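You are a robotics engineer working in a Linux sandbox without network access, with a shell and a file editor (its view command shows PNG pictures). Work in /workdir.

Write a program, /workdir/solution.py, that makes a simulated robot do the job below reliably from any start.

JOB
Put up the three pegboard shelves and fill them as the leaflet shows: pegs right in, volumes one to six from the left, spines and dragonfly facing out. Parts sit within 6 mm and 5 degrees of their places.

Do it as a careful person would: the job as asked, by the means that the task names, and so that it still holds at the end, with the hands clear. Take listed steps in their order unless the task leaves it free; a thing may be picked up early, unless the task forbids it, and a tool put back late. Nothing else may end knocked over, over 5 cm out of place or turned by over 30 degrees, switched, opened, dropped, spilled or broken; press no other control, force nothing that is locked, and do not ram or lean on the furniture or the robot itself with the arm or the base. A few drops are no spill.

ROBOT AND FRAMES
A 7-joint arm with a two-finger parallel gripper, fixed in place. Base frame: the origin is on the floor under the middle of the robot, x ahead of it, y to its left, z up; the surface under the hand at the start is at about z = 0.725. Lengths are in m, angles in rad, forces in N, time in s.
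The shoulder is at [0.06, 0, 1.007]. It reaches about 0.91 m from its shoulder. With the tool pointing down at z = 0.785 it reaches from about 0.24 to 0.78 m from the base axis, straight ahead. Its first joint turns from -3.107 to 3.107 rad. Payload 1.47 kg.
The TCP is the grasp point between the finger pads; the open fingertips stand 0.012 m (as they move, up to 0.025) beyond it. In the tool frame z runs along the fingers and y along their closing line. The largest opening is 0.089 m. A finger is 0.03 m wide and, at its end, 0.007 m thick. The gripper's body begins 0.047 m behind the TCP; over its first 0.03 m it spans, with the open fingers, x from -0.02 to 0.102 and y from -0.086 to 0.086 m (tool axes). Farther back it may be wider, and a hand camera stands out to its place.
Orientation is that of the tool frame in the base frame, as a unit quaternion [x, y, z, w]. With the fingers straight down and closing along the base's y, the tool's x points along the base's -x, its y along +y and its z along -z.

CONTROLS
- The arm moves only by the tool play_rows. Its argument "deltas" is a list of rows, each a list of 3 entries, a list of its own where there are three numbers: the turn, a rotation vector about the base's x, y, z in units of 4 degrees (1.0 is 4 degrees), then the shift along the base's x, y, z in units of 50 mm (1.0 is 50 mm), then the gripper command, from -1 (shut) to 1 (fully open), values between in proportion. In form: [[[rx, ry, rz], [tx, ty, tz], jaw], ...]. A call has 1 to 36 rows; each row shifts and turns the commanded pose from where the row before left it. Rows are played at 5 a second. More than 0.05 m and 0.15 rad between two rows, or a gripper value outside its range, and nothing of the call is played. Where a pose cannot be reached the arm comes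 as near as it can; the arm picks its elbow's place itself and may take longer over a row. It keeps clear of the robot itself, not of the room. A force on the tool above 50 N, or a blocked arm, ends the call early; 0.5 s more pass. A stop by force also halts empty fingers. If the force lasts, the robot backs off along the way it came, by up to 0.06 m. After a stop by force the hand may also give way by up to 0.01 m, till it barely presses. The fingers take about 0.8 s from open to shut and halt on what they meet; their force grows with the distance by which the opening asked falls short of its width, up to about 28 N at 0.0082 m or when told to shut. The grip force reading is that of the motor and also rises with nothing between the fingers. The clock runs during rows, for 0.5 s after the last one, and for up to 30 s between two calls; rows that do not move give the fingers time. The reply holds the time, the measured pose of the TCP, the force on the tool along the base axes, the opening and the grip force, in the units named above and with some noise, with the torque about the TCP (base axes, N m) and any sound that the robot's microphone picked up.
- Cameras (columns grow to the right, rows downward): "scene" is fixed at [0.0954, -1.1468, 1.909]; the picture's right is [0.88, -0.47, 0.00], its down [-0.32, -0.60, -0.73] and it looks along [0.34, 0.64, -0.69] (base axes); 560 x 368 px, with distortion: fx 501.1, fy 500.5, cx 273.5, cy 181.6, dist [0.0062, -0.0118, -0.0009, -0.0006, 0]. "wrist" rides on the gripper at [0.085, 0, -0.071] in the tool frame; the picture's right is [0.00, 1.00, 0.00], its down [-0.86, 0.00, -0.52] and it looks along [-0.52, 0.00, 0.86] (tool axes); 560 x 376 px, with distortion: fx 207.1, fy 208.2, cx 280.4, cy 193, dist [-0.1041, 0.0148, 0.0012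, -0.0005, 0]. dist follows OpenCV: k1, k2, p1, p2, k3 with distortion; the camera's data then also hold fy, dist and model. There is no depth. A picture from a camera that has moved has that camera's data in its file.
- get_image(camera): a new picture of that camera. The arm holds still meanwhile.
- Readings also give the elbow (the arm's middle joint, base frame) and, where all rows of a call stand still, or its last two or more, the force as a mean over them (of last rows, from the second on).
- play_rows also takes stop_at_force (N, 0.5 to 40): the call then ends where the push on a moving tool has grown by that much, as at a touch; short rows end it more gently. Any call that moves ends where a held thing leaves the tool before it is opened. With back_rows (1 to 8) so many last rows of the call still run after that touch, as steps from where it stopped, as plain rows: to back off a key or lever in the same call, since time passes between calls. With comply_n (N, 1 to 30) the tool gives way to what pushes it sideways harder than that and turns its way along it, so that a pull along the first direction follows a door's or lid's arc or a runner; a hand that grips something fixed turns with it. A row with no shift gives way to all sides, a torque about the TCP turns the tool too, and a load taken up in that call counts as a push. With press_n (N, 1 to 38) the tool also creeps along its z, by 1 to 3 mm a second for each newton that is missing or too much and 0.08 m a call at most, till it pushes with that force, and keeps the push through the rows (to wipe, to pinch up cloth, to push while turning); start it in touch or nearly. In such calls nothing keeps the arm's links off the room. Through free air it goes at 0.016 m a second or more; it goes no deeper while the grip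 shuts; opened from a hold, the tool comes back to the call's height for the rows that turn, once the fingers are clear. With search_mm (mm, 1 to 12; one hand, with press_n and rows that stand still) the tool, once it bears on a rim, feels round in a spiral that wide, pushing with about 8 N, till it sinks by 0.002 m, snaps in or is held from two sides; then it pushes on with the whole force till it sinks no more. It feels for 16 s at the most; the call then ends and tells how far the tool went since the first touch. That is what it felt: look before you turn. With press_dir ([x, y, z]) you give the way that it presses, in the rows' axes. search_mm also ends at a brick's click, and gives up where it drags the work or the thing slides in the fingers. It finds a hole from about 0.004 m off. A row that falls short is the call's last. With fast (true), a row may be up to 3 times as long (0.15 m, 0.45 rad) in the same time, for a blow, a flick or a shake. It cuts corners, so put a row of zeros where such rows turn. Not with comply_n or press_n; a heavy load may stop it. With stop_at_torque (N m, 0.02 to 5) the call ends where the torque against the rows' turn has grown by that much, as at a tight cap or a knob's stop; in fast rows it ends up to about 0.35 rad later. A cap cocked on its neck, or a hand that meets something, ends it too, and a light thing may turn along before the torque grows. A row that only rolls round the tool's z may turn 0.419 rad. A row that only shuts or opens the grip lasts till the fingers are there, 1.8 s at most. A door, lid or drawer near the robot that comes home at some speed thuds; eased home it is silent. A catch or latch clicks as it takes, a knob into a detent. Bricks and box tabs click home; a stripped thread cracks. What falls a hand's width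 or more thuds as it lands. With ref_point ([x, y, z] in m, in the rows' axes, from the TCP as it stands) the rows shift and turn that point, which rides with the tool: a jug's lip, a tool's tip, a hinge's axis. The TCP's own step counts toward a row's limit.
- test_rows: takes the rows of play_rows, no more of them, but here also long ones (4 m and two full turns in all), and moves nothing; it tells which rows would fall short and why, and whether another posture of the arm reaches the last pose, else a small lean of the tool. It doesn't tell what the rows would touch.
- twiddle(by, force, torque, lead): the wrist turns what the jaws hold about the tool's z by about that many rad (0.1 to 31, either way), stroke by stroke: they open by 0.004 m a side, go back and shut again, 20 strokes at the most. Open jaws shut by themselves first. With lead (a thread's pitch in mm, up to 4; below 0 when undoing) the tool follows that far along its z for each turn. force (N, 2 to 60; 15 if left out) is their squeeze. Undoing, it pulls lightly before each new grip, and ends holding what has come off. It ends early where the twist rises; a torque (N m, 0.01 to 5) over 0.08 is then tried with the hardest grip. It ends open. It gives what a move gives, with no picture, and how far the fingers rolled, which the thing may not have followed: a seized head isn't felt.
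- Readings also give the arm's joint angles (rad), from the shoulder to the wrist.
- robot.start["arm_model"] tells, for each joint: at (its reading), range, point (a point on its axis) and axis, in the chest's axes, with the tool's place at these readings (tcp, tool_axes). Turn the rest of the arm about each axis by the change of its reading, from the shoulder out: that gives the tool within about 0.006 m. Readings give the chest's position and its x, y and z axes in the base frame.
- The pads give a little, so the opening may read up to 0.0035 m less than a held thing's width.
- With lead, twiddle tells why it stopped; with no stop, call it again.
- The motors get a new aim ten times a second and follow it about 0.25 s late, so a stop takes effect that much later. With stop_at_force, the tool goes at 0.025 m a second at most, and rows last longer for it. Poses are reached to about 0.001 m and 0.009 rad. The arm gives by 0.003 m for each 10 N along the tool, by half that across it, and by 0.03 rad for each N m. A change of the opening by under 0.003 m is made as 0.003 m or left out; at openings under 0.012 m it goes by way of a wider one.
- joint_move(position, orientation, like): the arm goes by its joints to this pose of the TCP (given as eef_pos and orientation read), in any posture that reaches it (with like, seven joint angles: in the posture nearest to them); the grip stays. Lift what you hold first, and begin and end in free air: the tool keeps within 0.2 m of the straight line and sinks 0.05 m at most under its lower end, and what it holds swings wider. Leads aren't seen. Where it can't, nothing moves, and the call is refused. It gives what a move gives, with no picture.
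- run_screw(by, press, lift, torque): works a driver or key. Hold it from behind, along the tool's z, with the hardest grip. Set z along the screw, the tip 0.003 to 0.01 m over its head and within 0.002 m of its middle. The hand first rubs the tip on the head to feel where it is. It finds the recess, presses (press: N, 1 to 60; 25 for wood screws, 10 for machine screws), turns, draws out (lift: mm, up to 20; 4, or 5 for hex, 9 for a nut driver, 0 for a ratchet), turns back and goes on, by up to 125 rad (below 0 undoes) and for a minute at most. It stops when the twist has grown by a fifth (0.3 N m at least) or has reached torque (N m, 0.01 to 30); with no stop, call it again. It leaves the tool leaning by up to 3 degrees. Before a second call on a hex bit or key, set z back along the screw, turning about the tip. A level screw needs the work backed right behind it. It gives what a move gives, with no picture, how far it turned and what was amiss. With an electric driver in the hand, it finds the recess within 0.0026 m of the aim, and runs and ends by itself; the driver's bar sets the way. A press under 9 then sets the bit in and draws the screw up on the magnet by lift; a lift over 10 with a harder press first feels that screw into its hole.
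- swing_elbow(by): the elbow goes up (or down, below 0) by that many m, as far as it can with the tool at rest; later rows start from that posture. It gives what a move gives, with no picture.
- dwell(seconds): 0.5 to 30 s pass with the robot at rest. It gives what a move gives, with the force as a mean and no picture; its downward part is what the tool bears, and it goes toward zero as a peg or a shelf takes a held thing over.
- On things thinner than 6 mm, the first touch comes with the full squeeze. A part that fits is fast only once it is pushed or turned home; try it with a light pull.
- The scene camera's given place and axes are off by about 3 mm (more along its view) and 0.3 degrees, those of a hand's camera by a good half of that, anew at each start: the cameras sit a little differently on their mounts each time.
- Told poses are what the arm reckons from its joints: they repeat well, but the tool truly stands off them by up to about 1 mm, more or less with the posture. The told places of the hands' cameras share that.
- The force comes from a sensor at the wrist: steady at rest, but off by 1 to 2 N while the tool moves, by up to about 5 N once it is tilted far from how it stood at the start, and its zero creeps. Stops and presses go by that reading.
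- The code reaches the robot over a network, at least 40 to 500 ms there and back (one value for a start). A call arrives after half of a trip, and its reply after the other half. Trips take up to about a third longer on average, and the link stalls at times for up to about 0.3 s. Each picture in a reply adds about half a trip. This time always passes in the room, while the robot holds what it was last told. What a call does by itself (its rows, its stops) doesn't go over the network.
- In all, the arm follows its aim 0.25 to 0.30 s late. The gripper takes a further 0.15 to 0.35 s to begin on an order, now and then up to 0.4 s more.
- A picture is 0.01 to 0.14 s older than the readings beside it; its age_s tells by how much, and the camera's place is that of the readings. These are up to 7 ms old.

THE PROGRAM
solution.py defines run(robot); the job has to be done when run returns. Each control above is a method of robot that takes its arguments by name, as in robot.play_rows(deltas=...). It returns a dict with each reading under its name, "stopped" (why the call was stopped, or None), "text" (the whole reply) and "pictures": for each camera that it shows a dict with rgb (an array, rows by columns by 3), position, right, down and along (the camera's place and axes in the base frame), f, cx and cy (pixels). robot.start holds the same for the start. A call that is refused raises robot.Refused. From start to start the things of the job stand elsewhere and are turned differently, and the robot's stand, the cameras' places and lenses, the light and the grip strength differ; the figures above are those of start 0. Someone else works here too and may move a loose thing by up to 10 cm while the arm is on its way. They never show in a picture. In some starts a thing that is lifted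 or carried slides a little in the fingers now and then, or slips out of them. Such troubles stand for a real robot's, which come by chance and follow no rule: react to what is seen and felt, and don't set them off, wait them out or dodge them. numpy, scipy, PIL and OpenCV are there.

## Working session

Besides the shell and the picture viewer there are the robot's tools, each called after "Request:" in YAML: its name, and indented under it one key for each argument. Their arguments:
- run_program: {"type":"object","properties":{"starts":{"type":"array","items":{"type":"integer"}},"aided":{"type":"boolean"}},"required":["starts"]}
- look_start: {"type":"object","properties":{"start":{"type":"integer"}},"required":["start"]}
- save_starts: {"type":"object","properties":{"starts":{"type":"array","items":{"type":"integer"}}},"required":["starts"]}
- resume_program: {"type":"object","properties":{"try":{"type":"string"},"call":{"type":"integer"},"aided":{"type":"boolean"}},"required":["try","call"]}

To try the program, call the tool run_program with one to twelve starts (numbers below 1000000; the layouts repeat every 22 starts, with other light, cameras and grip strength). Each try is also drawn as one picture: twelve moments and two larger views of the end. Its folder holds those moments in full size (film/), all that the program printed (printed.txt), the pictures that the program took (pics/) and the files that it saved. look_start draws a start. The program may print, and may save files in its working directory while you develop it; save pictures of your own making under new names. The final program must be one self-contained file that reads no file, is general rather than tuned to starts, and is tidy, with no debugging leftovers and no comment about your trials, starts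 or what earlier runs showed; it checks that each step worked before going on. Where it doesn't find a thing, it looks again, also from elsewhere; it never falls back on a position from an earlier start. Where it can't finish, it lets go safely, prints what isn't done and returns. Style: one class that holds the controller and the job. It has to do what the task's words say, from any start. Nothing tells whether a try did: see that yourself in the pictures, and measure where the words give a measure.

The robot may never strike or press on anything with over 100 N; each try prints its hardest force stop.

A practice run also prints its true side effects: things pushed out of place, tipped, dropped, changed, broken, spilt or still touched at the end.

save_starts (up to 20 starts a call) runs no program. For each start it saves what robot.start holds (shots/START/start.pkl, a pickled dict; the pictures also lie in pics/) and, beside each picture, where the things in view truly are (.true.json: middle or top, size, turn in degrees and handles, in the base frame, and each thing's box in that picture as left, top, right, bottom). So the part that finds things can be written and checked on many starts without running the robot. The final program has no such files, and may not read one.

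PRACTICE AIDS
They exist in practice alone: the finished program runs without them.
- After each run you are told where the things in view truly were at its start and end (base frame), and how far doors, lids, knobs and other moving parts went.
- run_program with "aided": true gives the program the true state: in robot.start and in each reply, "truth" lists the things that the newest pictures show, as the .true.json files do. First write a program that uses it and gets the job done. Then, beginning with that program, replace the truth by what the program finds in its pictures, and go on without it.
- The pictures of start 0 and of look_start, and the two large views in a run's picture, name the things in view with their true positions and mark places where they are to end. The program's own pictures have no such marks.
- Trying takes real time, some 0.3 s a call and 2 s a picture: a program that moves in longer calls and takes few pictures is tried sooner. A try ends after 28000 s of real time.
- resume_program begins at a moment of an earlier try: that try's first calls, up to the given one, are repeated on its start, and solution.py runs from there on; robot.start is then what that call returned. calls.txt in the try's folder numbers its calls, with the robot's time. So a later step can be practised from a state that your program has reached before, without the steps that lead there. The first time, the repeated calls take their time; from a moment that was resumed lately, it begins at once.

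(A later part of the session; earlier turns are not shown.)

Request:
run_program:
  starts: [0,3]
  aided: true

```text
start 0: the program ran to its end; ended at 5111 s after 2600 calls; force stops 0; side effects: none; picture: runs/025_start0/film.png
truly, at the start (base frame, m): oak peg middle [0.55, 0.108, 0.746], turned -90.0 degrees; oak peg middle [0.55, 0.062, 0.746], turned -90.0 degrees; short walnut board middle [0.54, -0.225, 0.783], turned 0.0 degrees; oak peg middle [0.55, 0.012, 0.746], turned -90.0 degrees; oak peg middle [0.55, -0.038, 0.746], turned -90.0 degrees; long walnut board middle [0.66, -0.33, 0.783], turned -90.0 degrees; oak peg middle [0.55, -0.088, 0.746], turned -90.0 degrees; oak peg middle [0.55, -0.142, 0.746], turned -90.0 degrees; short walnut board middle [0.54, -0.295, 0.783], turned 0.0 degrees; blue pocket volume middle [0.635, 0.259, 0.79], turned -91.0 degrees; green pocket volume middle [0.75, 0.36, 0.79], turned -71.0 degrees; red pocket volume middle [0.597, 0.164, 0.79], turned -87.0 degrees; cream pocket volume middle [0.568, 0.312, 0.79], turned -102.0 degrees; teal pocket volume middle [0.545, 0.208, 0.79], turned -88.0 degrees; brown pocket volume middle [0.625, 0.412, 0.79], turned -99.0 degrees; small black bookend middle [0.467, 0.432, 0.765], turned -43.0 degrees
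truly, at the end (base frame, m): oak peg middle [0.777, 0.281, 0.888], turned -90.0 degrees; oak peg middle [0.777, 0.2, 0.888], turned -90.0 degrees; short walnut board middle [0.762, 0.238, 0.9], turned 90.0 degrees; oak peg middle [0.776, 0.12, 0.808], turned -90.0 degrees; oak peg middle [0.777, -0.12, 0.808], turned -90.0 degrees; long walnut board middle [0.762, -0.001, 0.82], turned 90.0 degrees; oak peg middle [0.777, -0.201, 0.968], turned -89.0 degrees; oak peg middle [0.777, -0.28, 0.968], turned -89.0 degrees; short walnut board middle [0.762, -0.242, 0.98], turned 90.0 degrees; blue pocket volume middle [0.763, 0.058, 0.893], turned -90.0 degrees; green pocket volume middle [0.761, 0.036, 0.893], turned -90.0 degrees; red pocket volume middle [0.247, -0.377, 0.736], turned -43.0 degrees; cream pocket volume middle [0.762, -0.012, 0.893], turned -90.0 degrees; teal pocket volume middle [0.761, -0.035, 0.893], turned -90.0 degrees; brown pocket volume middle [0.761, -0.058, 0.893], turned -90.0 degrees; small black bookend middle [0.761, -0.092, 0.868], turned -90.0 degrees

start 3: the program ran to its end; ended at 6178 s after 2719 calls; force stops 0; side effects: none; picture: runs/025_start3/film.png
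truly, at the start (base frame, m): oak peg middle [0.55, 0.008, 0.746], turned -90.0 degrees; oak peg middle [0.55, -0.038, 0.746], turned -90.0 degrees; short walnut board middle [0.54, -0.325, 0.783], turned 0.0 degrees; oak peg middle [0.55, -0.088, 0.746], turned -90.0 degrees; oak peg middle [0.55, -0.138, 0.746], turned -90.0 degrees; long walnut board middle [0.66, -0.43, 0.783], turned -90.0 degrees; oak peg middle [0.55, -0.188, 0.746], turned -90.0 degrees; oak peg middle [0.55, -0.242, 0.746], turned -90.0 degrees; short walnut board middle [0.54, -0.395, 0.783], turned 0.0 degrees; blue pocket volume middle [0.614, 0.153, 0.79], turned -93.0 degrees; green pocket volume middle [0.642, 0.322, 0.79], turned -94.0 degrees; red pocket volume middle [0.739, 0.106, 0.79], turned -53.0 degrees; cream pocket volume middle [0.552, 0.206, 0.79], turned -75.0 degrees; teal pocket volume middle [0.585, 0.061, 0.79], turned -72.0 degrees; brown pocket volume middle [0.611, 0.273, 0.79], turned -85.0 degrees; small black bookend middle [0.432, 0.233, 0.765], turned -110.0 degrees
truly, at the end (base frame, m): oak peg middle [0.777, 0.181, 0.888], turned -90.0 degrees; oak peg middle [0.777, 0.1, 0.888], turned -90.0 degrees; short walnut board middle [0.762, 0.14, 0.9], turned 90.0 degrees; oak peg middle [0.777, 0.02, 0.808], turned -90.0 degrees; oak peg middle [0.777, -0.219, 0.808], turned -91.0 degrees; long walnut board middle [0.762, -0.1, 0.82], turned 90.0 degrees; oak peg middle [0.777, -0.3, 0.968], turned -90.0 degrees; oak peg middle [0.777, -0.381, 0.968], turned -89.0 degrees; short walnut board middle [0.762, -0.34, 0.98], turned 90.0 degrees; blue pocket volume middle [0.677, -0.094, 0.736], turned 6.0 degrees; green pocket volume middle [0.568, -0.091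, 0.751], turned -2.0 degrees; red pocket volume middle [0.761, -0.087, 0.893], turned -90.0 degrees; cream pocket volume middle [0.759, -0.11, 0.893], turned -90.0 degrees; teal pocket volume middle [0.759, -0.134, 0.893], turned -90.0 degrees; brown pocket volume middle [0.652, -0.124, 0.77], turned -12.0 degrees; small black bookend middle [0.763, -0.192, 0.868], turned -88.0 degrees
```

```bash
cd /workdir && cat src/a_head.py
```

```text
"""Puts up three pegboard shelves and fills them as the leaflet shows.

Everything is found with the wrist camera by fitting edge models of the parts.
Motions are planned against a world of boxes, and each step is checked by eye
or by touch before the next one begins.

A pose is a 4x4 matrix. A box is a pose whose last row holds its half sizes.
A part's own frame lies at its middle and matches the pegboard's frame when
the part is in its place: x into the pegboard, y to the left, z up.
"""
import functools
import heapq
import itertools
from types import SimpleNamespace as Record

import cv2
import numpy as np
from scipy.optimize import linear_sum_assignment
from scipy.spatial.transform import Rotation

MM = 0.001
DEG = np.pi / 180
TABLE = 0.725
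TABLE_EDGE = -0.618
CELL = 0.002
VOXEL = 0.004
OPENING = 0.0889
CRUISE = 0.93
PAD = 0.009
LEVER = 0.3
SAG = 2 * DEG
WRIST = 0.275
EASY_REACH = 0.665
FULL_REACH = 0.72
ARM_MARGIN = 0.008
EX, EY, EZ = np.eye(3)


def unit(v):
    return v / (np.linalg.norm(v, axis=-1, keepdims=True) + 1e-12)


def shift(x=0.0, y=0.0, z=0.0):
    T = np.eye(4)
    T[:3, 3] = x if np.ndim(x) else (x, y, z)
    return T


def turn(rotvec):
    T = np.eye(4)
    T[:3, :3] = Rotation.from_rotvec(rotvec).as_matrix()
    return T


def inverse(T):
    out = np.eye(4)
    out[:3, :3] = T[:3, :3].T
    out[:3, 3] = -T[:3, :3].T @ T[:3, 3]
    return out


def twisted(T, twist):
    """The pose shifted by twist[:3] and turned about its origin by twist[3:]."""
    out = turn(twist[3:]) @ T
    out[:3, 3] = T[:3, 3] + twist[:3]
    return out


def twist_between(A, B):
    return np.r_[B[:3, 3] - A[:3, 3], Rotation.from_matrix(B[:3, :3] @ A[:3, :3].T).as_rotvec()]


def carried(T, points):
    return points @ T[:3, :3].T + T[:3, 3]


def heading(T):
    return np.arctan2(T[1, 0], T[0, 0])


def slant(tilt, yaw=0.0):
    """The tool leaning from straight down toward the yaw, camera on the far side."""
    return turn(EZ * yaw) @ turn(-EY * tilt) @ np.diag([1.0, -1.0, -1.0, 1.0])


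def attitude(down):
    """The least turn that makes a direction point down."""
    axis = np.cross(down, -EZ)
    return turn((unit(axis) if axis.any() else EX) * np.arccos(-unit(down)[2]))


def moved(T, x=0.0, y=0.0, z=0.0):
    return shift(x, y, z) @ T


def raised(T, height):
    """The pose, lifted to the height if it is lower."""
    return moved(T, z=max(0.0, height - T[2, 3]))


def boxes_mm(*spans):
    """Boxes from rows of x0, x1, y0, y1, z0, z1 in mm."""
    spans = np.array(spans, float).reshape(-1, 3, 2) * MM
    out = np.tile(np.eye(4), (len(spans), 1, 1))
    out[:, :3, 3] = spans.mean(2)
    out[:, 3, :3] = np.abs(np.diff(spans)[..., 0]) / 2
    return out


def posed(T, boxes):
    """The boxes carried to a pose, or to each of a stack of poses."""
    T = T[..., None, :, :]
    out = np.empty(np.broadcast_shapes(T.shape, boxes.shape))
    out[..., :3, :] = T[..., :3, :3] @ boxes[..., :3, :]
    out[..., :3, 3] += T[..., :3, 3]
    out[..., 3, :] = boxes[..., 3, :]
    return out


def corners(box):
    return carried(box, np.array(list(itertools.product((-1, 1), repeat=3))) * box[3, :3])


def box_gaps(first, second, far=0.05):
    """For each box of second, its least distance from the boxes of first, up to far."""
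    first = first.reshape(-1, 4, 4)
    offset = np.einsum('bji,abj->abi', second[:, :3, :3], first[:, None, :3, 3] - second[:, :3, 3])
    rough = np.linalg.norm(np.maximum(np.abs(offset) - second[:, 3, :3], 0), axis=2)
    a, b = np.nonzero(rough - np.linalg.norm(first[:, 3, :3], axis=1)[:, None] < far)
    t, ha, hb = offset[a, b], first[a, 3, :3], second[b, 3, :3]
    R = second[b, :3, :3].transpose(0, 2, 1) @ first[a, :3, :3]
    A = np.abs(R)
    along_b = np.abs(t) - hb - np.einsum('nij,nj->ni', A, ha)
    along_a = np.abs(np.einsum('nij,ni->nj', R, t)) - ha - np.einsum('nij,ni->nj', A, hb)
    u, v = [1, 2, 0], [2, 0, 1]
    across = (np.abs(t[:, v, None] * R[:, u] - t[:, u, None] * R[:, v])
              - hb[:, u, None] * A[:, v] - hb[:, v, None] * A[:, u]
              - ha[:, None, u] * A[:, :, v] - ha[:, None, v] * A[:, :, u])
    gap = np.where(A < 0.9999, across / np.sqrt(np.maximum(1 - R * R, 1e-6)), -1).max((1, 2), initial=-1)
    for along in (along_a, along_b):
        apart = np.linalg.norm(np.maximum(along, 0), axis=1)
        gap = np.maximum(gap, np.where(apart > 0, apart, along.max(1, initial=-1)))
    out = np.full(len(second), far)
    np.minimum.at(out, b, gap)
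    return out


def sight(eye, points, boxes):
    """What share of the way from the eye to each of the points is free of the boxes."""
    origin = np.einsum('bji,bj->bi', boxes[:, :3, :3], eye - boxes[:, :3, 3])[:, None]
    ray = (points - eye) @ boxes[:, :3, :3] + 1e-12
    reach = boxes[:, None, 3, :3] / np.abs(ray)
    enter, leave = (-origin / ray - reach).max(2), (-origin / ray + reach).min(2)
    return np.where((enter < leave) & (enter > 0), enter, 1).min(0, initial=1)


def edge(a, b, n1, n2, smooth=False, step=6.0):
    """Samples of an edge given in mm: point, direction, two face normals, smoothness."""
    a, b = np.array(a, float), np.array(b, float)
    count = max(1, int(round(np.linalg.norm(b - a) / step)))
    points = a + (np.arange(count)[:, None] + 0.5) / count * (b - a)
    return np.c_[points * MM, np.tile(np.r_[unit(b - a), n1, n2, smooth], (count, 1))]


def showing(edges, toward, least):
    """Which edge samples show from the given directions, and along which lines they then run."""
    first, second, smooth = (edges[:, 6:9] * toward).sum(1), (edges[:, 9:12] * toward).sum(1), edges[:, 12] > 0
    contour = unit(np.cross(edges[:, 6:9] + edges[:, 9:12], toward))
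    return (np.where(smooth, first * second < 0, np.maximum(first, second) > least),
            np.where(smooth[:, None], contour, edges[:, 3:6]))


def outline(points, normal, step=6.0):
    """Edge samples of a closed figure drawn on a face."""
    return np.vstack([edge(a, b, normal, normal, step=step) for a, b in zip(points, np.roll(points, -1, 0))])


def prism(profile, depth, step=6.0):
    """Edge samples of a profile (y, z; anticlockwise) drawn out along x."""
    ring = np.c_[np.zeros(len(profile)), profile]
    following = np.roll(ring, -1, 0)
    normals = unit(np.cross(following - ring, EX))
    end, parts = EX * depth / 2, []
    for a, b, n, before in zip(ring, following, normals, np.roll(normals, 1, 0)):
        parts.append(edge(a - end, a + end, n, before, n @ before > 0.9, step))
        parts += [edge(a + side * end, b + side * end, n, side * EX, step=step) for side in (-1, 1)]
    return np.vstack(parts)


def cuboid(x, y, z, step=6.0):
    return prism(np.array([(-y, -z), (y, -z), (y, z), (-y, z)]) / 2, x, step)


def lathe(profile, sides=24, step=4.0):
    """Edge samples of a profile (radius, z; from the foot up) turned about z."""
    profile = np.array(profile, float)
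    slopes = unit(np.diff(profile, axis=0))
    half, parts = np.pi / sides, []

    def at(angle, radius, z):
        return np.array([radius * np.cos(angle), radius * np.sin(angle), z])

    for angle, k in itertools.product(np.arange(sides) * 2 * half, range(1, len(slopes))):
        (dr0, dz0), (dr, dz) = slopes[k - 1], slopes[k]
        parts.append(edge(at(angle - half, *profile[k]), at(angle + half, *profile[k]),
                          at(angle, dz0, -dr0), at(angle, dz, -dr), dr0 * dr + dz0 * dz > 0.7, 20))
        if abs(dz) > 0.1:
            parts.append(edge(at(angle, *profile[k]), at(angle, *profile[k + 1]),
                              at(angle - half, dz, -dr), at(angle + half, dz, -dr), True, step))
    return np.vstack(parts)


def circle(radius, count):
    angles = np.arange(count) * 2 * np.pi / count
    return radius * np.c_[np.cos(angles), np.sin(angles)]


def grid_mm(xs, ys, zs):
    return np.array(list(itertools.product(xs, ys, zs)), float) * MM


def mark(xs, ys, zs, plain_zs, normal, contrast):
    """A print on a face: points on it, points beside it, the face's normal, and by how much the print is lighter."""
    return grid_mm(xs, ys, zs), grid_mm(xs, ys, plain_zs), normal, contrast


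def part_kind(size, edges, patches, top=None, yaws=(0,), slack=(6, 5), rest=None, height=None, marks=()):
    """A kind of part, given in mm and degrees.

    patches: surface points and their normal, by name, for colour checks.
    marks: the prints that tell which way round it is.
    top: height, length and width of the rectangle that it shows from above.
    yaws, slack: the turns to try at a spot, and the range of the fit from each.
    rest, height: its attitude and the height of its middle as it is handed out.
    """
    x, y, z = np.array(size) / 2
    return Record(half=np.array([x, y, z]) * MM, box=boxes_mm((-x, x, -y, y, -z, z)), edges=edges, patches=patches,
                  top=top and np.array(top) * MM, yaws=np.array(yaws) * DEG, slack=(slack[0] * MM, slack[1] * DEG),
                  rest=np.eye(4) if rest is None else rest, height=(height or z) * MM, marks=marks)


def board_kind(length, groove):
    notch = [(-11, -8), (-6, -3), (6, -3), (11, -8)]
    profile = [(y + dy, z) for y in (-groove, groove) for dy, z in notch]
    profile += [(length / 2, -8), (length / 2, 8), (-length / 2, 8), (-length / 2, -8)]
    return part_kind((105, length, 16), prism(np.array(profile, float), 105, 8),
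                     {'body': (grid_mm([-52], range(-60, 61, 15), [2]), -EX)}, top=(111, length, 16), yaws=(0, 180),
                     slack=(6, 2), rest=turn(-EZ * np.pi / 2) @ turn(EY * np.pi / 2), height=58.5)


def book_edges():
    """The covers, which are open at the fore-edge, and the three faces of the page block."""
    covers = cuboid(90, 22, 130, 8)
    parts = [covers[(covers[:, 0] < 0.0449) | (np.abs(covers[:, 4]) < 0.5)]]
    for s in (-1, 1):
        parts += [edge((-42.5, y, 63 * s), (43, y, 63 * s), s * EZ, s * EZ, step=5) for y in (-9, 9)]
        parts += [edge((-42.5, -8, 63 * s), (-42.5, 8, 63 * s), s * EZ, s * EZ, step=2.5),
                  edge((43, -8, 63 * s), (43, 8, 63 * s), s * EZ, EX, step=2),
                  edge((43, 9 * s, -63), (43, 9 * s, 63), EX, EX, step=8)]
    return np.vstack(parts)


QUARTER = np.linspace(0, np.pi / 2, 15)
CORE = grid_mm((-6, 0, 6), (-6, 0, 6), [0])
KINDS = {
    'peg': part_kind(
        (147, 19, 19), lathe([(0, -73.5), (7.3, -73.5), (9.5, -70), (9.5, 70), (7.3, 73.5), (0, 73.5)],
                             step=8)[:, [2, 0, 1, 5, 3, 4, 8, 6, 7, 11, 9, 10, 12]],
        {'body': (grid_mm(range(-60, 61, 15), [0], [0]), None)}, top=(21, 147, 19), slack=(6, 3), height=21),
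    'short board': board_kind(150, 40),
    'long board': board_kind(290, 120),
    'book': part_kind(
        (90, 22, 130),
        book_edges(),
        {'body': (grid_mm(range(-35, 36, 10), (-3, 3), [63]), EZ),
         'left': (grid_mm((-35, -20, 20, 35), [11], (-20, 0, 45, 55)), EY),
         'right': (grid_mm((-35, -20, 20, 35), [-11], (-20, 0, 45, 55)), -EY),
         'spine': (grid_mm([-45], (-4, 0, 4), range(-30, 56, 8)), -EX),
         'pages': (grid_mm([43], (-4, 0, 4), range(-30, 56, 8)), EX)}, top=(128, 86, 19),
        marks=(mark([-45], (-3, 0, 3), (32, 36, 40, 44, -52, -55, -58), (-32, -36, -40, -44, 52, 55, 58), -EX, 0.2),
               mark(range(-26, 27, 3), [-11], (28, 30, 32), (0, 42, 46), -EY, 0.12))),
    'bookend': part_kind(
        (48, 40, 80), prism(np.vstack([(-20, -40), np.c_[40 * np.cos(QUARTER) - 20, 80 * np.sin(QUARTER) - 40]]), 48, 5),
        {'body': (np.vstack([CORE * 2 - (0, 0.002, z) for z in (0, 0.02)]), None)},
        yaws=range(0, 360, 30), slack=(14, 17)),
    'frame': part_kind(
        (22, 68, 88),
        np.vstack([cuboid(22, 68, 88, 5),
                   outline([(-11, -27.5, -37.5), (-11, 27.5, -37.5), (-11, 27.5, 37.5), (-11, -27.5, 37.5)], -EX)]),
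        {'body': (grid_mm((-4, 4), range(-24, 25, 12), [44]), EZ)}, top=(88, 68, 22), yaws=(90, 270),
        marks=(mark([-11], (-14, -11, -8, 8, 11, 14), (2, 4, 8, 10), (-8, -6, 19, 21), -EX, -0.1),)),
    'vase': part_kind(
        (46, 46, 95), lathe([(0, -47.5), (16.5, -47.5), (22.7, -34), (23, -10), (10.7, 22), (10.7, 43), (11.5, 47),
                             (8, 47.5), (0, 0)]),
        {'body': (np.vstack([CORE * 2 - (0, 0, z) for z in (0.01, 0.025)]), None)}, slack=(16, 0)),
    'plant': part_kind(
        (49, 49, 80), lathe([(0, -40), (18.5, -40), (24.7, 10), (0, 10)]),
        {'body': (CORE * 2 - (0, 0, 0.025), None), 'leaves': (CORE + (0, 0, 0.028), None)}, slack=(16, 0)),
}


def grasp(point, tilt, yaw, width, cost):
    """A way to hold a part, given in mm and degrees: the tool's pose in the part's frame."""
    return Record(T=shift(np.array(point) * MM) @ slant(tilt * DEG, yaw * DEG), width=width * MM, cost=cost)


def lead(tilt):
    """How far, in mm, a finger's foremost corner stands ahead of the TCP."""
    return 24 * np.sin(tilt * DEG) + 15.5 * np.cos(tilt * DEG)


def board_grasps(offsets):
    """Holds by the front edge, with the fingers on the two faces."""
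    return [Record(T=shift(x * MM, y * MM) @ turn(EZ * yaw * DEG) @ turn(EY * np.pi / 2) @ turn(EZ * roll * DEG),
                   width=0.016, cost=abs(yaw) / 40 + abs(y) / 25 + cost)
            for x, cost in ((-23, 0), (-37, 1.5)) for y in offsets for yaw in (0, 15, -15, 30, -30) for roll in (90, -90)]


# The holds with which a part can be put in its place.
FINAL_GRASPS = {
    'peg': [grasp((-17, 0, 13), tilt, 0, 19, abs(tilt - 48) / 15) for tilt in (40, 48, 56)],
    'short board': board_grasps([0]),
    'long board': board_grasps([0, -20, 20, -40, 40]),
    'book': [grasp((-15 - lead(tilt), 0, z), tilt, 0, 22, abs(tilt - 25) / 40 + (z - 34) / 15)
             for tilt in (5, 18, 30, 45, 58) for z in (34, 46)],
    'bookend': [grasp((-17 * way, -1, z), tilt, 90 - 90 * way, 39, abs(tilt - 56) / 30 + (z + 6) / 15)
                for way in (1, -1) for tilt, z in ((45, -6), (56, -6), (68, -6), (45, 4), (56, 4), (68, 2), (75, 4))],
    'frame': [grasp((-5, 0, z), tilt, 0, 68, abs(tilt - 52) / 30 + z / 20) for tilt in (52, 62) for z in (2, 16)],
    'vase': [grasp((-4, 0, z), tilt, 0, 22, cost) for tilt, z, cost in ((50, 46, 0), (60, 42, 0.3), (72, 38, 0.8),
                                                                        (38, 48, 0.3))],
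    'plant': [grasp((-7, 0, z), tilt, 0, 48, cost) for tilt, z, cost in ((55, 0, 0), (65, -2, 0.3), (42, 2, 0.3))],
}
# Where else a part may be pinched: the fingers' closing line, the width along it, and the pads' middle with its cost.
PINCHES = {
    'peg': [(EY, 19, {(0, 0, 0): 0})],
    'short board': [(EZ, 16, {(0, 0, 0): 0, (-25, 0, 0): 0.5, (25, 0, 0): 0.5, (0, -50, 0): 1, (0, 50, 0): 1})],
    'long board': [(EZ, 16, {(x, y, 0): abs(y) / 25 + 0.3 for x in (-20, 20) for y in (-30, 0, 30)})],
    'book': [(EY, 22, {(x, 0, z): abs(x) / 50 + {0: 0, 42: 0.6, 65: 3}[abs(z)]
                       for x in (-26, 0, 26) for z in (-42, 0, 42, 65)})],
    'bookend': [(EX, 48, {(0, -4, -12): 0, (0, -5, 8): 0.7}), (EY, 39, {(0, -1, -14): 0.7, (0, -2, 4): 2})],
    'frame': [(EY, 68, {(0, 0, 0): 0, (0, 0, 22): 0.4, (0, 0, -22): 0.4}),
              (EX, 22, {(0, 0, 0): 0, (0, 0, 22): 0.4, (0, -22, 22): 1, (0, 22, 22): 1})],
    'vase': [(EY, 23, {(0, 0, 39): 0.3}), (EY, 46, {(0, 0, -12): 0.6})],
    'plant': [(EY, 48, {(0, 0, -4): 0})],
}
# How far, in degrees and either way, the closing fingers may turn and tip a part that cannot be taken square.
TWISTS = {'book': ((12, 0), (24, 0), (20, 12), (28, 22)), 'bookend': ((14, 0), (26, 0)), 'frame': ((12, 0), (24, 0))}
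# Where a part is set down when the fingers have no room at its place, to be pushed home from there:
# mm toward the pegboard, mm along its own y, and the cost.
STANDOFFS = {'book': ((-34, 0, 3), (-42, 0, 4)), 'bookend': ((0, 30, 3), (-20, 30, 5))}
# By how much the fingers open wider than a part: if there is room, and where there is little.
ROOMS = (0.016, 0.010, 0.006)
# Where, in turn, a peg's tip feels for its hole: to the left and up.
PECKS = np.vstack([(0, 0), circle(2.6, 4)[[3, 1, 0, 2]], circle(5, 10)]) * MM
# Turns about its own z that leave a part looking the same.
SYMMETRY = {'peg': 2, 'short board': 2, 'long board': 2, 'vase': 18, 'plant': 18}
# The directions that can point down when a part rests on a level surface.
STANCES = dict.fromkeys(KINDS, (-EZ, EZ, -EX, EX, -EY, EY)) | {
    'peg': (-EZ,), 'bookend': (-EZ, -EY, -EX, EX, unit(EY + 0.28 * EZ)), 'vase': (-EZ, EX, unit(EX + 0.2 * EZ)),
    'plant': (-EZ, unit(EX - 0.12 * EZ))}
# The stances by way of which a fallen part is stood up, by their cost.
STOPOVERS = {'book': {9: (EX, -EX), 18: (EZ,)}, 'frame': {9: (EX, EY, -EY), 18: (EZ, -EX)}, 'bookend': {9: (-EY, EX, -EX)}}
# The top edges of the pegboard's feet, against which a lying slab can be tipped up; x points over the foot.
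KERBS = [shift(-0.162, y * MM, 0.008) @ turn(EZ * yaw * DEG) for y, yaw in ((135, -90), (95, 90), (-95, -90), (-135, 90))]
# How the tool may lean and be rolled, in degrees, as it drags a thing.
DRAG_LEANS = ((0, 0), (20, 0), (0, 180), (20, 180), (40, 0), (55, 0), (68, 0))
# Half turns that leave the box round a part as it is, and the parts whose outline they keep.
FLIPS = [np.eye(4)] + [turn(axis * np.pi) for axis in (EX, EY, EZ)]
SLABS = ('book', 'frame', 'short board', 'long board')
ROUND = ('vase', 'plant')
# The directions into which edges in space are sorted.
LINES = np.vstack([np.c_[circle(np.cos(rise * DEG), count), np.full(count, np.sin(rise * DEG))][:used]
                   for rise, count, used in ((0, 24, 12), (25, 14, 14), (52, 9, 9), (90, 1, 1))])
ALL_MOVES = np.diag([0.004] * 3 + [4 * DEG] * 3)
COVERS = {f'volume {k + 1}': np.log(colour) for k, colour in enumerate(
    ((45, 65, 125), (50, 95, 62), (145, 45, 45), (205, 195, 165), (35, 115, 115), (95, 62, 45)))}
PALE_VOLUME = 'volume 4'

# The leaflet, step by step: name, kind, place of the middle in the pegboard's frame (mm), turn (degrees).
LEAFLET = (
    [(f'peg {k + 1}', 'peg', (-37.5, y, z), 0)
     for k, (y, z) in enumerate(((280, 165), (200, 165), (120, 85), (-120, 85), (-200, 245), (-280, 245)))]
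    + [('long board', 'long board', (-53.5, 0, 97.5), 0), ('left board', 'short board', (-53.5, 240, 177.5), 0),
       ('right board', 'short board', (-53.5, -240, 257.5), 0), ('left bookend', 'bookend', (-53, 90, 145.5), 0)]
    + [(f'volume {k + 1}', 'book', (-53, 58 - 23.2 * k, 170.5), 0) for k in range(6)]
    + [('right bookend', 'bookend', (-53, -90, 145.5), 180), ('plant', 'plant', (-53.5, -240, 305.5), 0),
       ('frame', 'frame', (-38, 270, 229.5), 0), ('vase', 'vase', (-58.4, 200, 233), 0)])

HOLE_ROWS = 85 + 80 * np.arange(3)
HOLE_COLUMNS = 80 * np.arange(8) - 280
PEGBOARD_EDGES = np.vstack([outline(np.c_[np.zeros(12), circle(10.2, 12) + (y, z)], -EX)
                            for y in HOLE_COLUMNS for z in HOLE_ROWS])

# The fixed surroundings in the pegboard's frame: the pegboard, its two feet, the wall to its left
# with the window sill, the wall behind it, and the leaflet's easel.
FURNITURE = np.concatenate([
    boxes_mm((0, 40, -320, 320, 0, 331), (-206, 0, 94, 136, 0, 8), (-206, 0, -136, -94, 0, 8),
             (-1500, 400, 494, 700, 0, 1200), (-1500, -375, 412, 500, 135, 195), (130, 400, -1200, 500, 0, 1200)),
    posed(shift(-0.125, 0, 0) @ turn(EY * 37 * DEG), boxes_mm((0, 120, -820, -315, 0, 330)))])
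TABLE_TOP = boxes_mm((TABLE_EDGE / MM - 2, 400, -1500, 800, -125, 0))
# The room that parts may take up before they have been seen.
CLUTTER = boxes_mm((-620, 100, -600, 490, 0, 135))
# What holds a peg or a board as it is handed out, in the part's frame.
HOLDERS = {'peg': boxes_mm((-47, -33, -27, 27, -21, -4), (33, 47, -27, 27, -21, -4)),
           'short board': boxes_mm((24, 58.5, -17, 17, -21, -8), (24, 58.5, -17, 17, 8, 21)),
           'long board': boxes_mm((24, 58.5, -80, 80, -21, -8), (24, 58.5, -80, 80, 8, 21))}
# Flat areas that have not the table's colour: the mat, and the floor beyond the table's front edge.
NOT_TABLE = boxes_mm((-620, 130, -1200, -508, 0, 3), (-1500, -612, -1200, 500, -2, 1))

# The robot's own stand, shoulder and post, and its links as (joint that carries it, joint at its origin,
# joint axes that are its y and z, extent).
OWN_BASE = boxes_mm((-200, 190, -170, 170, 0, 745), (-30, 150, -90, 90, 745, 930), (-150, -65, 125, 215, 745, 1800))
ARM_LINKS = [(3, 3, 3, 4, (-60, 60, -100, 100, -60, 60)), (4, 4, 5, 4, (-52, 52, -52, 52, -330, -130)),
             (4, 4, 5, 4, (-48, 48, -92, 92, -130, 48)), (5, 4, 5, 6, (-122, 45, -48, 48, -70, 45))]
# How far, in m, a way through the air may be drawn up and in toward the robot.
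DETOURS = ((0, 0), (0.03, 0.03), (0, 0.08), (0.07, 0.07), (0.03, 0.15), (0.12, 0.04), (0.12, 0.15), (0.2, 0.2))
# From where the table, a shelf and a single thing are looked at: degrees round them and from above.
TABLE_SIDES = ((-55, 35), (-55, 12), (0, 5), (55, 12), (55, 35), (0, 40))
SHELF_SIDES = ((-35, 30), (-20, 55), (0, 20), (20, 55), (35, 30))
CLOSE_SIDES = ((-50, 38), (0, 45), (50, 38))
SETBACKS = 30
HAND_MARGINS = np.array([1.5, 1.5, 2] * 2 + [4] * 8) * MM
CAMERA = np.array([0.085, 0, -0.071])


def hand_boxes(width):
    """The gripper in the tool frame at an opening: six finger boxes, then its body, then the camera."""
    w = width / MM / 2
    tip = np.interp(2 * w, (0, 22, 44, 66, 89), (25, 24.2, 22, 18, 12))
    wide = np.interp(2 * w, (0, 22, 44, 89), (50, 60, 70, 86))
    fingers = [span for s in (-1, 1) for span in (
        (-15.5, 15.5, s * w, s * (w + 7.5), tip - 12, tip),
        (-15.5, 15.5, s * w, s * (w + 13), tip - 42, tip - 12),
        (-12, 12, s * (w + 1), s * (w + 20), -50, tip - 42))]
    return boxes_mm(*fingers, (-9, 9, -w - 33, w + 33, -60, tip - 55), (-9, 9, -wide, wide, -88, -52),
                    (-25, 25, -50, 50, -70, -47), (-37, 37, -50, 50, -155, -70), (-60, -37, -18, 18, -122, -84),
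                    (-42, 42, -56, 42, -235, -155), (35, 90, -12, 12, -132, -95), (76, 107, -22, 22, -102, -66))


@functools.lru_cache(maxsize=None)
def downs(kind):
    """Directions in a part's frame that stand for all ways in which it can lean."""
    if kind == 'peg':
        return np.insert(circle(1, 48)[:13], 1, 0, axis=1)
    if kind in ROUND:
        return np.insert(circle(1, 36)[:19, ::-1], 0, 0, axis=1)
    count = 500 if kind in SLABS else 220
    z, angle = np.linspace(-1, 1, count), np.arange(count) * np.pi * (3 - np.sqrt(5))
    found = np.c_[np.sqrt(1 - z * z)[:, None] * np.c_[np.cos(angle), np.sin(angle)], z]
    return found[(found[:, :2] >= 0).all(1)] if kind in SLABS else found


def body_gap(hold, kind):
    """How far the gripper's body stays off the box round the part that it holds."""
    return box_gaps(posed(hold.T, hand_boxes(hold.width)[7:]), KINDS[kind].box)[0]


@functools.lru_cache(maxsize=None)
def grasps(kind, final):
    """The final holds of a kind, or those and its pinches from all sides, each as deep as the gripper allows."""
    found = [hold for hold in FINAL_GRASPS[kind] if body_gap(hold, kind) > 0.003]
    for line, width, middles in () if final else PINCHES[kind]:
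        for middle, angle, roll in itertools.product(middles, np.arange(0, 360, 15) * DEG, (0, np.pi)):
            T = shift(np.array(middle) * MM) @ turn(line * angle) @ turn(np.cross(EY, line) * np.pi / 2) @ turn(EZ * roll)
            holds = (Record(T=T @ shift(z=-PAD - back), width=width * MM, cost=middles[middle] + 15 * back)
                     for back in np.arange(0, 0.021 if middle != (0, 0, 0) or width > 30 else 0.04, 0.004))
            found += itertools.islice((hold for hold in holds if body_gap(hold, kind) > 0.009), 1)
    return found


@functools.lru_cache(maxsize=None)
def scoops(kind):
    """The ways to take a lying slab by a free rim: one finger goes under the rim and lifts it before the two shut.

    up: the face that lies uppermost. entry: the tool's pose at the rim. lean: how the slab is moved by the lifting.
    """
    half, found = KINDS[kind].half, []
    thick, axes = 2 * half.min(), np.vstack([np.eye(3), -np.eye(3)])
    for up, into, aside, overlap, roll in itertools.product(axes, axes, (0, -0.025, 0.025), (0.024, 0.016, 0.01), (1, -1)):
        if 2 * half @ np.abs(up) > thick or up @ into:
            continue
        across, hinge = np.cross(up, into), (into - up) * half
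        rim = (-into - up) * half + across * aside
        T = shift(rim + up * thick / 2 + into * (overlap - 0.024))
        T[:3, :3] = np.c_[across * roll, up * roll, into]
        hold = Record(T=T, width=thick)
        for angle in np.arange(0, 41, 10) * DEG:
            lean = shift(hinge) @ turn(across * angle) @ shift(-hinge)
            width = overlap * np.tan(angle) + thick / np.cos(angle)
            entry = moved(lean @ T, rim - carried(lean, rim) + lean[:3, :3] @ up * (width - thick) / 2)
            found.append(Record(hold=hold, up=up, entry=entry, lean=lean, width=width,
                                cost=0.06 / overlap - 2 + 40 * abs(aside) + angle))
    return found
```

```bash
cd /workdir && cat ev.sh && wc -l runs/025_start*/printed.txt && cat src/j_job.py
```

```text
#!/bin/bash
# ev.sh RUN t0 t1 [exclude-regex]: events without moves and refits
awk -v a=$2 -v b=$3 '$1+0>=a && $1+0<=b' runs/$1/log.txt | grep -v -E "^    |refit|CHECKPOINT|found|cover|${4:-zzz}" | sed -E 's/-?0\. /0 /g; s/\. / /g; s/\.\]/]/g; s/, / /g; s/  +/ /g; s/\[ /[/g; s/ \]/]/g; s/set\(\)/-/; s/False//; s/truth//; s/pocket volume//' | cut -c1-${5:-140}
0 runs/025_start0/printed.txt
0 runs/025_start3/printed.txt
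0 total
    # --------------------------------------------------------------------- job

    def named(self, name):
        return next(thing for thing in self.things if thing.name == name)

    def clear_way(self, options, waiting=(), keep_free=()):
        """Sets aside whatever stands in the options' paths; gives the names of what could not be moved."""
        keep_free = (*keep_free, self.room_for(*options))
        return {name for name in sorted(set().union(*(option.blockers for option in options)))
                if not self.set_aside(self.named(name), waiting=waiting, keep_free=keep_free)}

    def transfer(self, thing, planner, waiting=(), keep_free=(), plan=None):
        """Clears the way for a plan and carries it out; false if the planner has none that can be cleared."""
        stuck = set(waiting)
        for _ in range(8):
            self.stuck = stuck
            plan, self.stuck = plan or planner(), set()
            self.log('plan', thing.name, plan and (plan.blockers, round(float(plan.cost), 1), plan.place.T[:2, 3].round(3).tolist(), 'aside' * plan.place.spare, (twist_between(np.eye(4), plan.pick.lean)[3:] / DEG).round().tolist(), plan.pick.style, plan.place.T[2, :3].round().tolist(), round(float(plan.pick.opening - plan.pick.hold.width), 3), (plan.pick.hold.T[:3, 3] * 1000).round().tolist(), plan.pick.path[2][:3, 2].round(2).tolist()))  #D
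            if plan is None:
                break
            if not plan.blockers:
                self.checkpoint(thing.name)  #D
                self.pick_up(thing, plan)
                self.put_down(thing, plan.place, plan.targets)
                return True
            stuck |= self.clear_way([plan], (*waiting, thing.name), keep_free)
            plan = None
        return False

    def set_aside(self, thing, for_regrip=False, waiting=(), keep_free=()):
        """Stands a thing on a free spot, and first whatever is in the way of that."""
        for _ in range(8):
            if self.transfer(thing, lambda: self.plan_aside(thing, for_regrip, keep_free), waiting, keep_free):
                return True
            if thing.T[2, 2] > 0.99 and not thing.unsure or not self.work_loose(thing, waiting, keep_free):
                break
        return False

    def work_loose(self, thing, waiting, keep_free):
        """Tips up a fallen thing that cannot be pinched, or drags it toward a berth; false if neither can be done."""
        stuck = set(waiting)
        for _ in range(6):
            self.stuck = stuck
            tip = self.plan_tip(thing)
            plan, self.stuck = tip or self.plan_drag(thing), set()
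            self.log('loose', thing.name, bool(tip), plan and (plan.blockers, round(plan.cost, 1)))  #D
            if plan is None:
                break
            if not plan.blockers:
                self.checkpoint('loose ' + thing.name)  #D
                self.planned, thing.unsure = plan.q, True
                (self.tip_up if tip else self.drag)(thing, plan)
                return True
            stuck |= self.clear_way([plan], (*waiting, thing.name), (*keep_free, plan.room))
        return False

    def bring(self, thing):
        """Takes a thing toward its place: straight there, or to a free spot where it can be taken better."""
        plan = self.plan_final(thing)
        if plan and thing.movable and len(plan.pick.blockers - plan.place.blockers) > 1:
            regrip = self.plan_aside(thing, True)
            if regrip and not regrip.blockers:
                return self.transfer(thing, None, plan=regrip)
        return (plan and self.transfer(thing, lambda: self.plan_final(thing), plan=plan)) or self.set_aside(thing, True)

    def nudge(self, thing):
        """Pushes a thing that stands near its place toward it; false if that is not the way to correct it."""
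        miss = self.misplacement(thing)
        x, y, z = miss[:3]
        if (thing.kind in ('frame', 'vase', 'plant') or not -0.05 < x < 0.005 or abs(z) > 0.005
                or abs(y) > (0.035 if thing.kind in STANDOFFS else 0.005) or np.linalg.norm(miss[3:]) > 12 * DEG):
            return False
        if thing.kind in STANDOFFS and abs(y) > 0.003 and self.push(thing, self.on_board(thing.goal, x=x), -np.sign(y) * EY):
            return True
        return (x < -0.002 or thing.kind == 'peg') and self.push(thing, self.on_board(thing.goal, y=y), EX)

    def advance(self, thing):
        """Does the next thing that brings a part nearer to its place, and looks at the outcome."""
        near = self.fault(thing) < 1
        if not (self.nudge(thing) or self.bring(thing) or near):
            self.doubt, thing.setbacks = thing.T[:3, 3], thing.setbacks + 5
            raise RuntimeError(f'there is no way to take the {thing.name} to its place')
        thing.tries += near
        if thing.kind != 'peg' and self.shelved(thing, thing.T):
            self.inspect(thing)

    def supposing(self, things, planner):
        """What a planner makes of the room with the things already in their places."""
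        bare = self.fixed
        self.fixed = np.concatenate([bare] + [posed(thing.goal, thing.shape.box) for thing in things])
        plan, self.fixed = planner(), bare
        return plan

    def clear_shelf_room(self):
        """Moves away what stands where the shelves will be, or so near that it could not be reached later."""
        parts = [thing for thing in self.things if thing.kind in HOLDERS]
        room = np.concatenate([posed(part.goal, part.shape.box) for part in parts if part.kind != 'peg'])
        room[:, 3, 2] = 0.3
        for thing in self.things:
            gap = box_gaps(posed(thing.T, thing.shape.box), room, 0.15).min() if thing.movable else 1
            if gap < 0.04 or gap < 0.15 and not self.supposing(parts, lambda: self.plan_aside(thing)):
                self.set_aside(thing)

    def free_long_board(self):
        """Stands the long board aside if the pegs would shut it off."""
        board, pegs = self.named('long board'), [thing for thing in self.things if thing.kind == 'peg']
        plan = self.supposing(pegs, lambda: self.plan_final(board))
        self.log('free long board', plan and (plan.blockers, plan.cost))  #D
        if plan is None or plan.cost - 10 * len(plan.blockers) > 8:
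            plans = [self.plan_final(peg) for peg in pegs if not peg.placed and peg.T is not None]
            self.set_aside(board, for_regrip=True, keep_free=[self.room_for(plan) for plan in plans if plan])

    def park(self, thing):
        """Puts the held thing on a free spot near by, in whatever stance it can; a peg goes back where it was."""
        T = self.T @ thing.grip
        hanging = self.free_spots(thing, attitude(-T[2, :3]), dict.fromkeys(range(0, 360, 45), 0), count=4)
        for spots in ([Record(T=thing.last, cost=0.0, spare=True)] * (thing.kind == 'peg'),
                      *(spots for _, spots in self.spare_targets(thing)), hanging):
            spots.sort(key=lambda spot: spot.cost + 5 * np.linalg.norm((spot.T - T)[:2, 3]))
            place = self.choose_place(thing, spots)
            if place:
                return self.put_down(thing, place, spots)
        raise RuntimeError(f'there is no free spot for the {thing.name}')

    def review(self):
        """Looks at each shelf once more; whatever is no longer in its place has to be done again."""
        self.set_jaws(OPENING)
        for shelf in self.shelves():
            load = [thing for thing in self.things if thing.kind not in HOLDERS and thing.placed
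                    and np.allclose(self.floor_under(thing.T[:3, 3]), shelf.T @ shift(z=0.008))]
            views = self.views_of(shelf.T[:3, 3] + 0.06 * EZ, 0.25, ((-25, 25), (25, 25)), heading(self.board))
            for thing in load if views else ():
                fit = self.refit(thing, views)
                if fit.count > 100 and fit.score < 0.25:
                    self.lose(thing, thing.T)
                elif np.linalg.norm((fit.T - thing.T)[:3, 3]) > 0.002 or self.fault(thing) > 0.8:
                    self.inspect(thing)

    def step(self):
        """Does the most urgent piece of work; false if there is none left."""
        open_things = [thing for thing in self.things if not thing.placed and thing.setbacks < SETBACKS]
        given_up = any(thing.kind in HOLDERS and not thing.placed and thing.setbacks >= SETBACKS for thing in self.things)
        lost = [thing for thing in open_things if thing.T is None]
        if self.held:
            self.parkings += 1
            (self.park if self.parkings < 5 else self.let_go)(self.held)
            return True
        doubt, self.doubt, self.parkings = self.doubt, None, 0
        if given_up or not open_things:
            return False
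        thing = (lost + open_things)[0]
        thing.setbacks += 1
        if lost:
            self.seek(thing)
        elif doubt is not None:
            self.look_over(self.haunts(doubt)[0][0])
        else:
            for later in itertools.takewhile(lambda other: other is not thing, self.things[::-1]):
                later.movable |= later.kind not in HOLDERS
            if thing.name == 'peg 1':
                self.clear_shelf_room()
            if thing.name == 'peg 5' and not self.shelved(thing, thing.T) and not self.named('long board').movable:
                self.free_long_board()
            self.advance(thing)
        return True

    def attempt(self, action):
        """Runs an action. After a setback it says what happened, gets the hand into free air and gives true."""
        try:
            return action()
        except (RuntimeError, self.robot.Refused) as trouble:
            print(trouble)
            self.log('TROUBLE', trouble)  #D
            if self.T[2, 3] < TABLE + 0.25:
                self.rise(0.04)
            return True

    def work(self):
        """Does the job, looks it over, mends what needs it, and withdraws the hand."""
        for _ in range(3):
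            if self.board is None:
                self.attempt(self.survey)
        for _ in range(3):
            while self.attempt(self.step):
                pass
            self.attempt(self.review)
            if all(thing.placed for thing in self.things):
                break
        self.attempt(lambda: self.go_to_start([shift(0.4, 0, 1.16) @ slant(30 * DEG)]))
        done = [thing.name for thing in self.things if thing.placed]
        undone = [name for name, *_ in LEAFLET if name not in done]
        print('Not done: ' + ', '.join(undone) if undone else 'All parts are in their places.')
```

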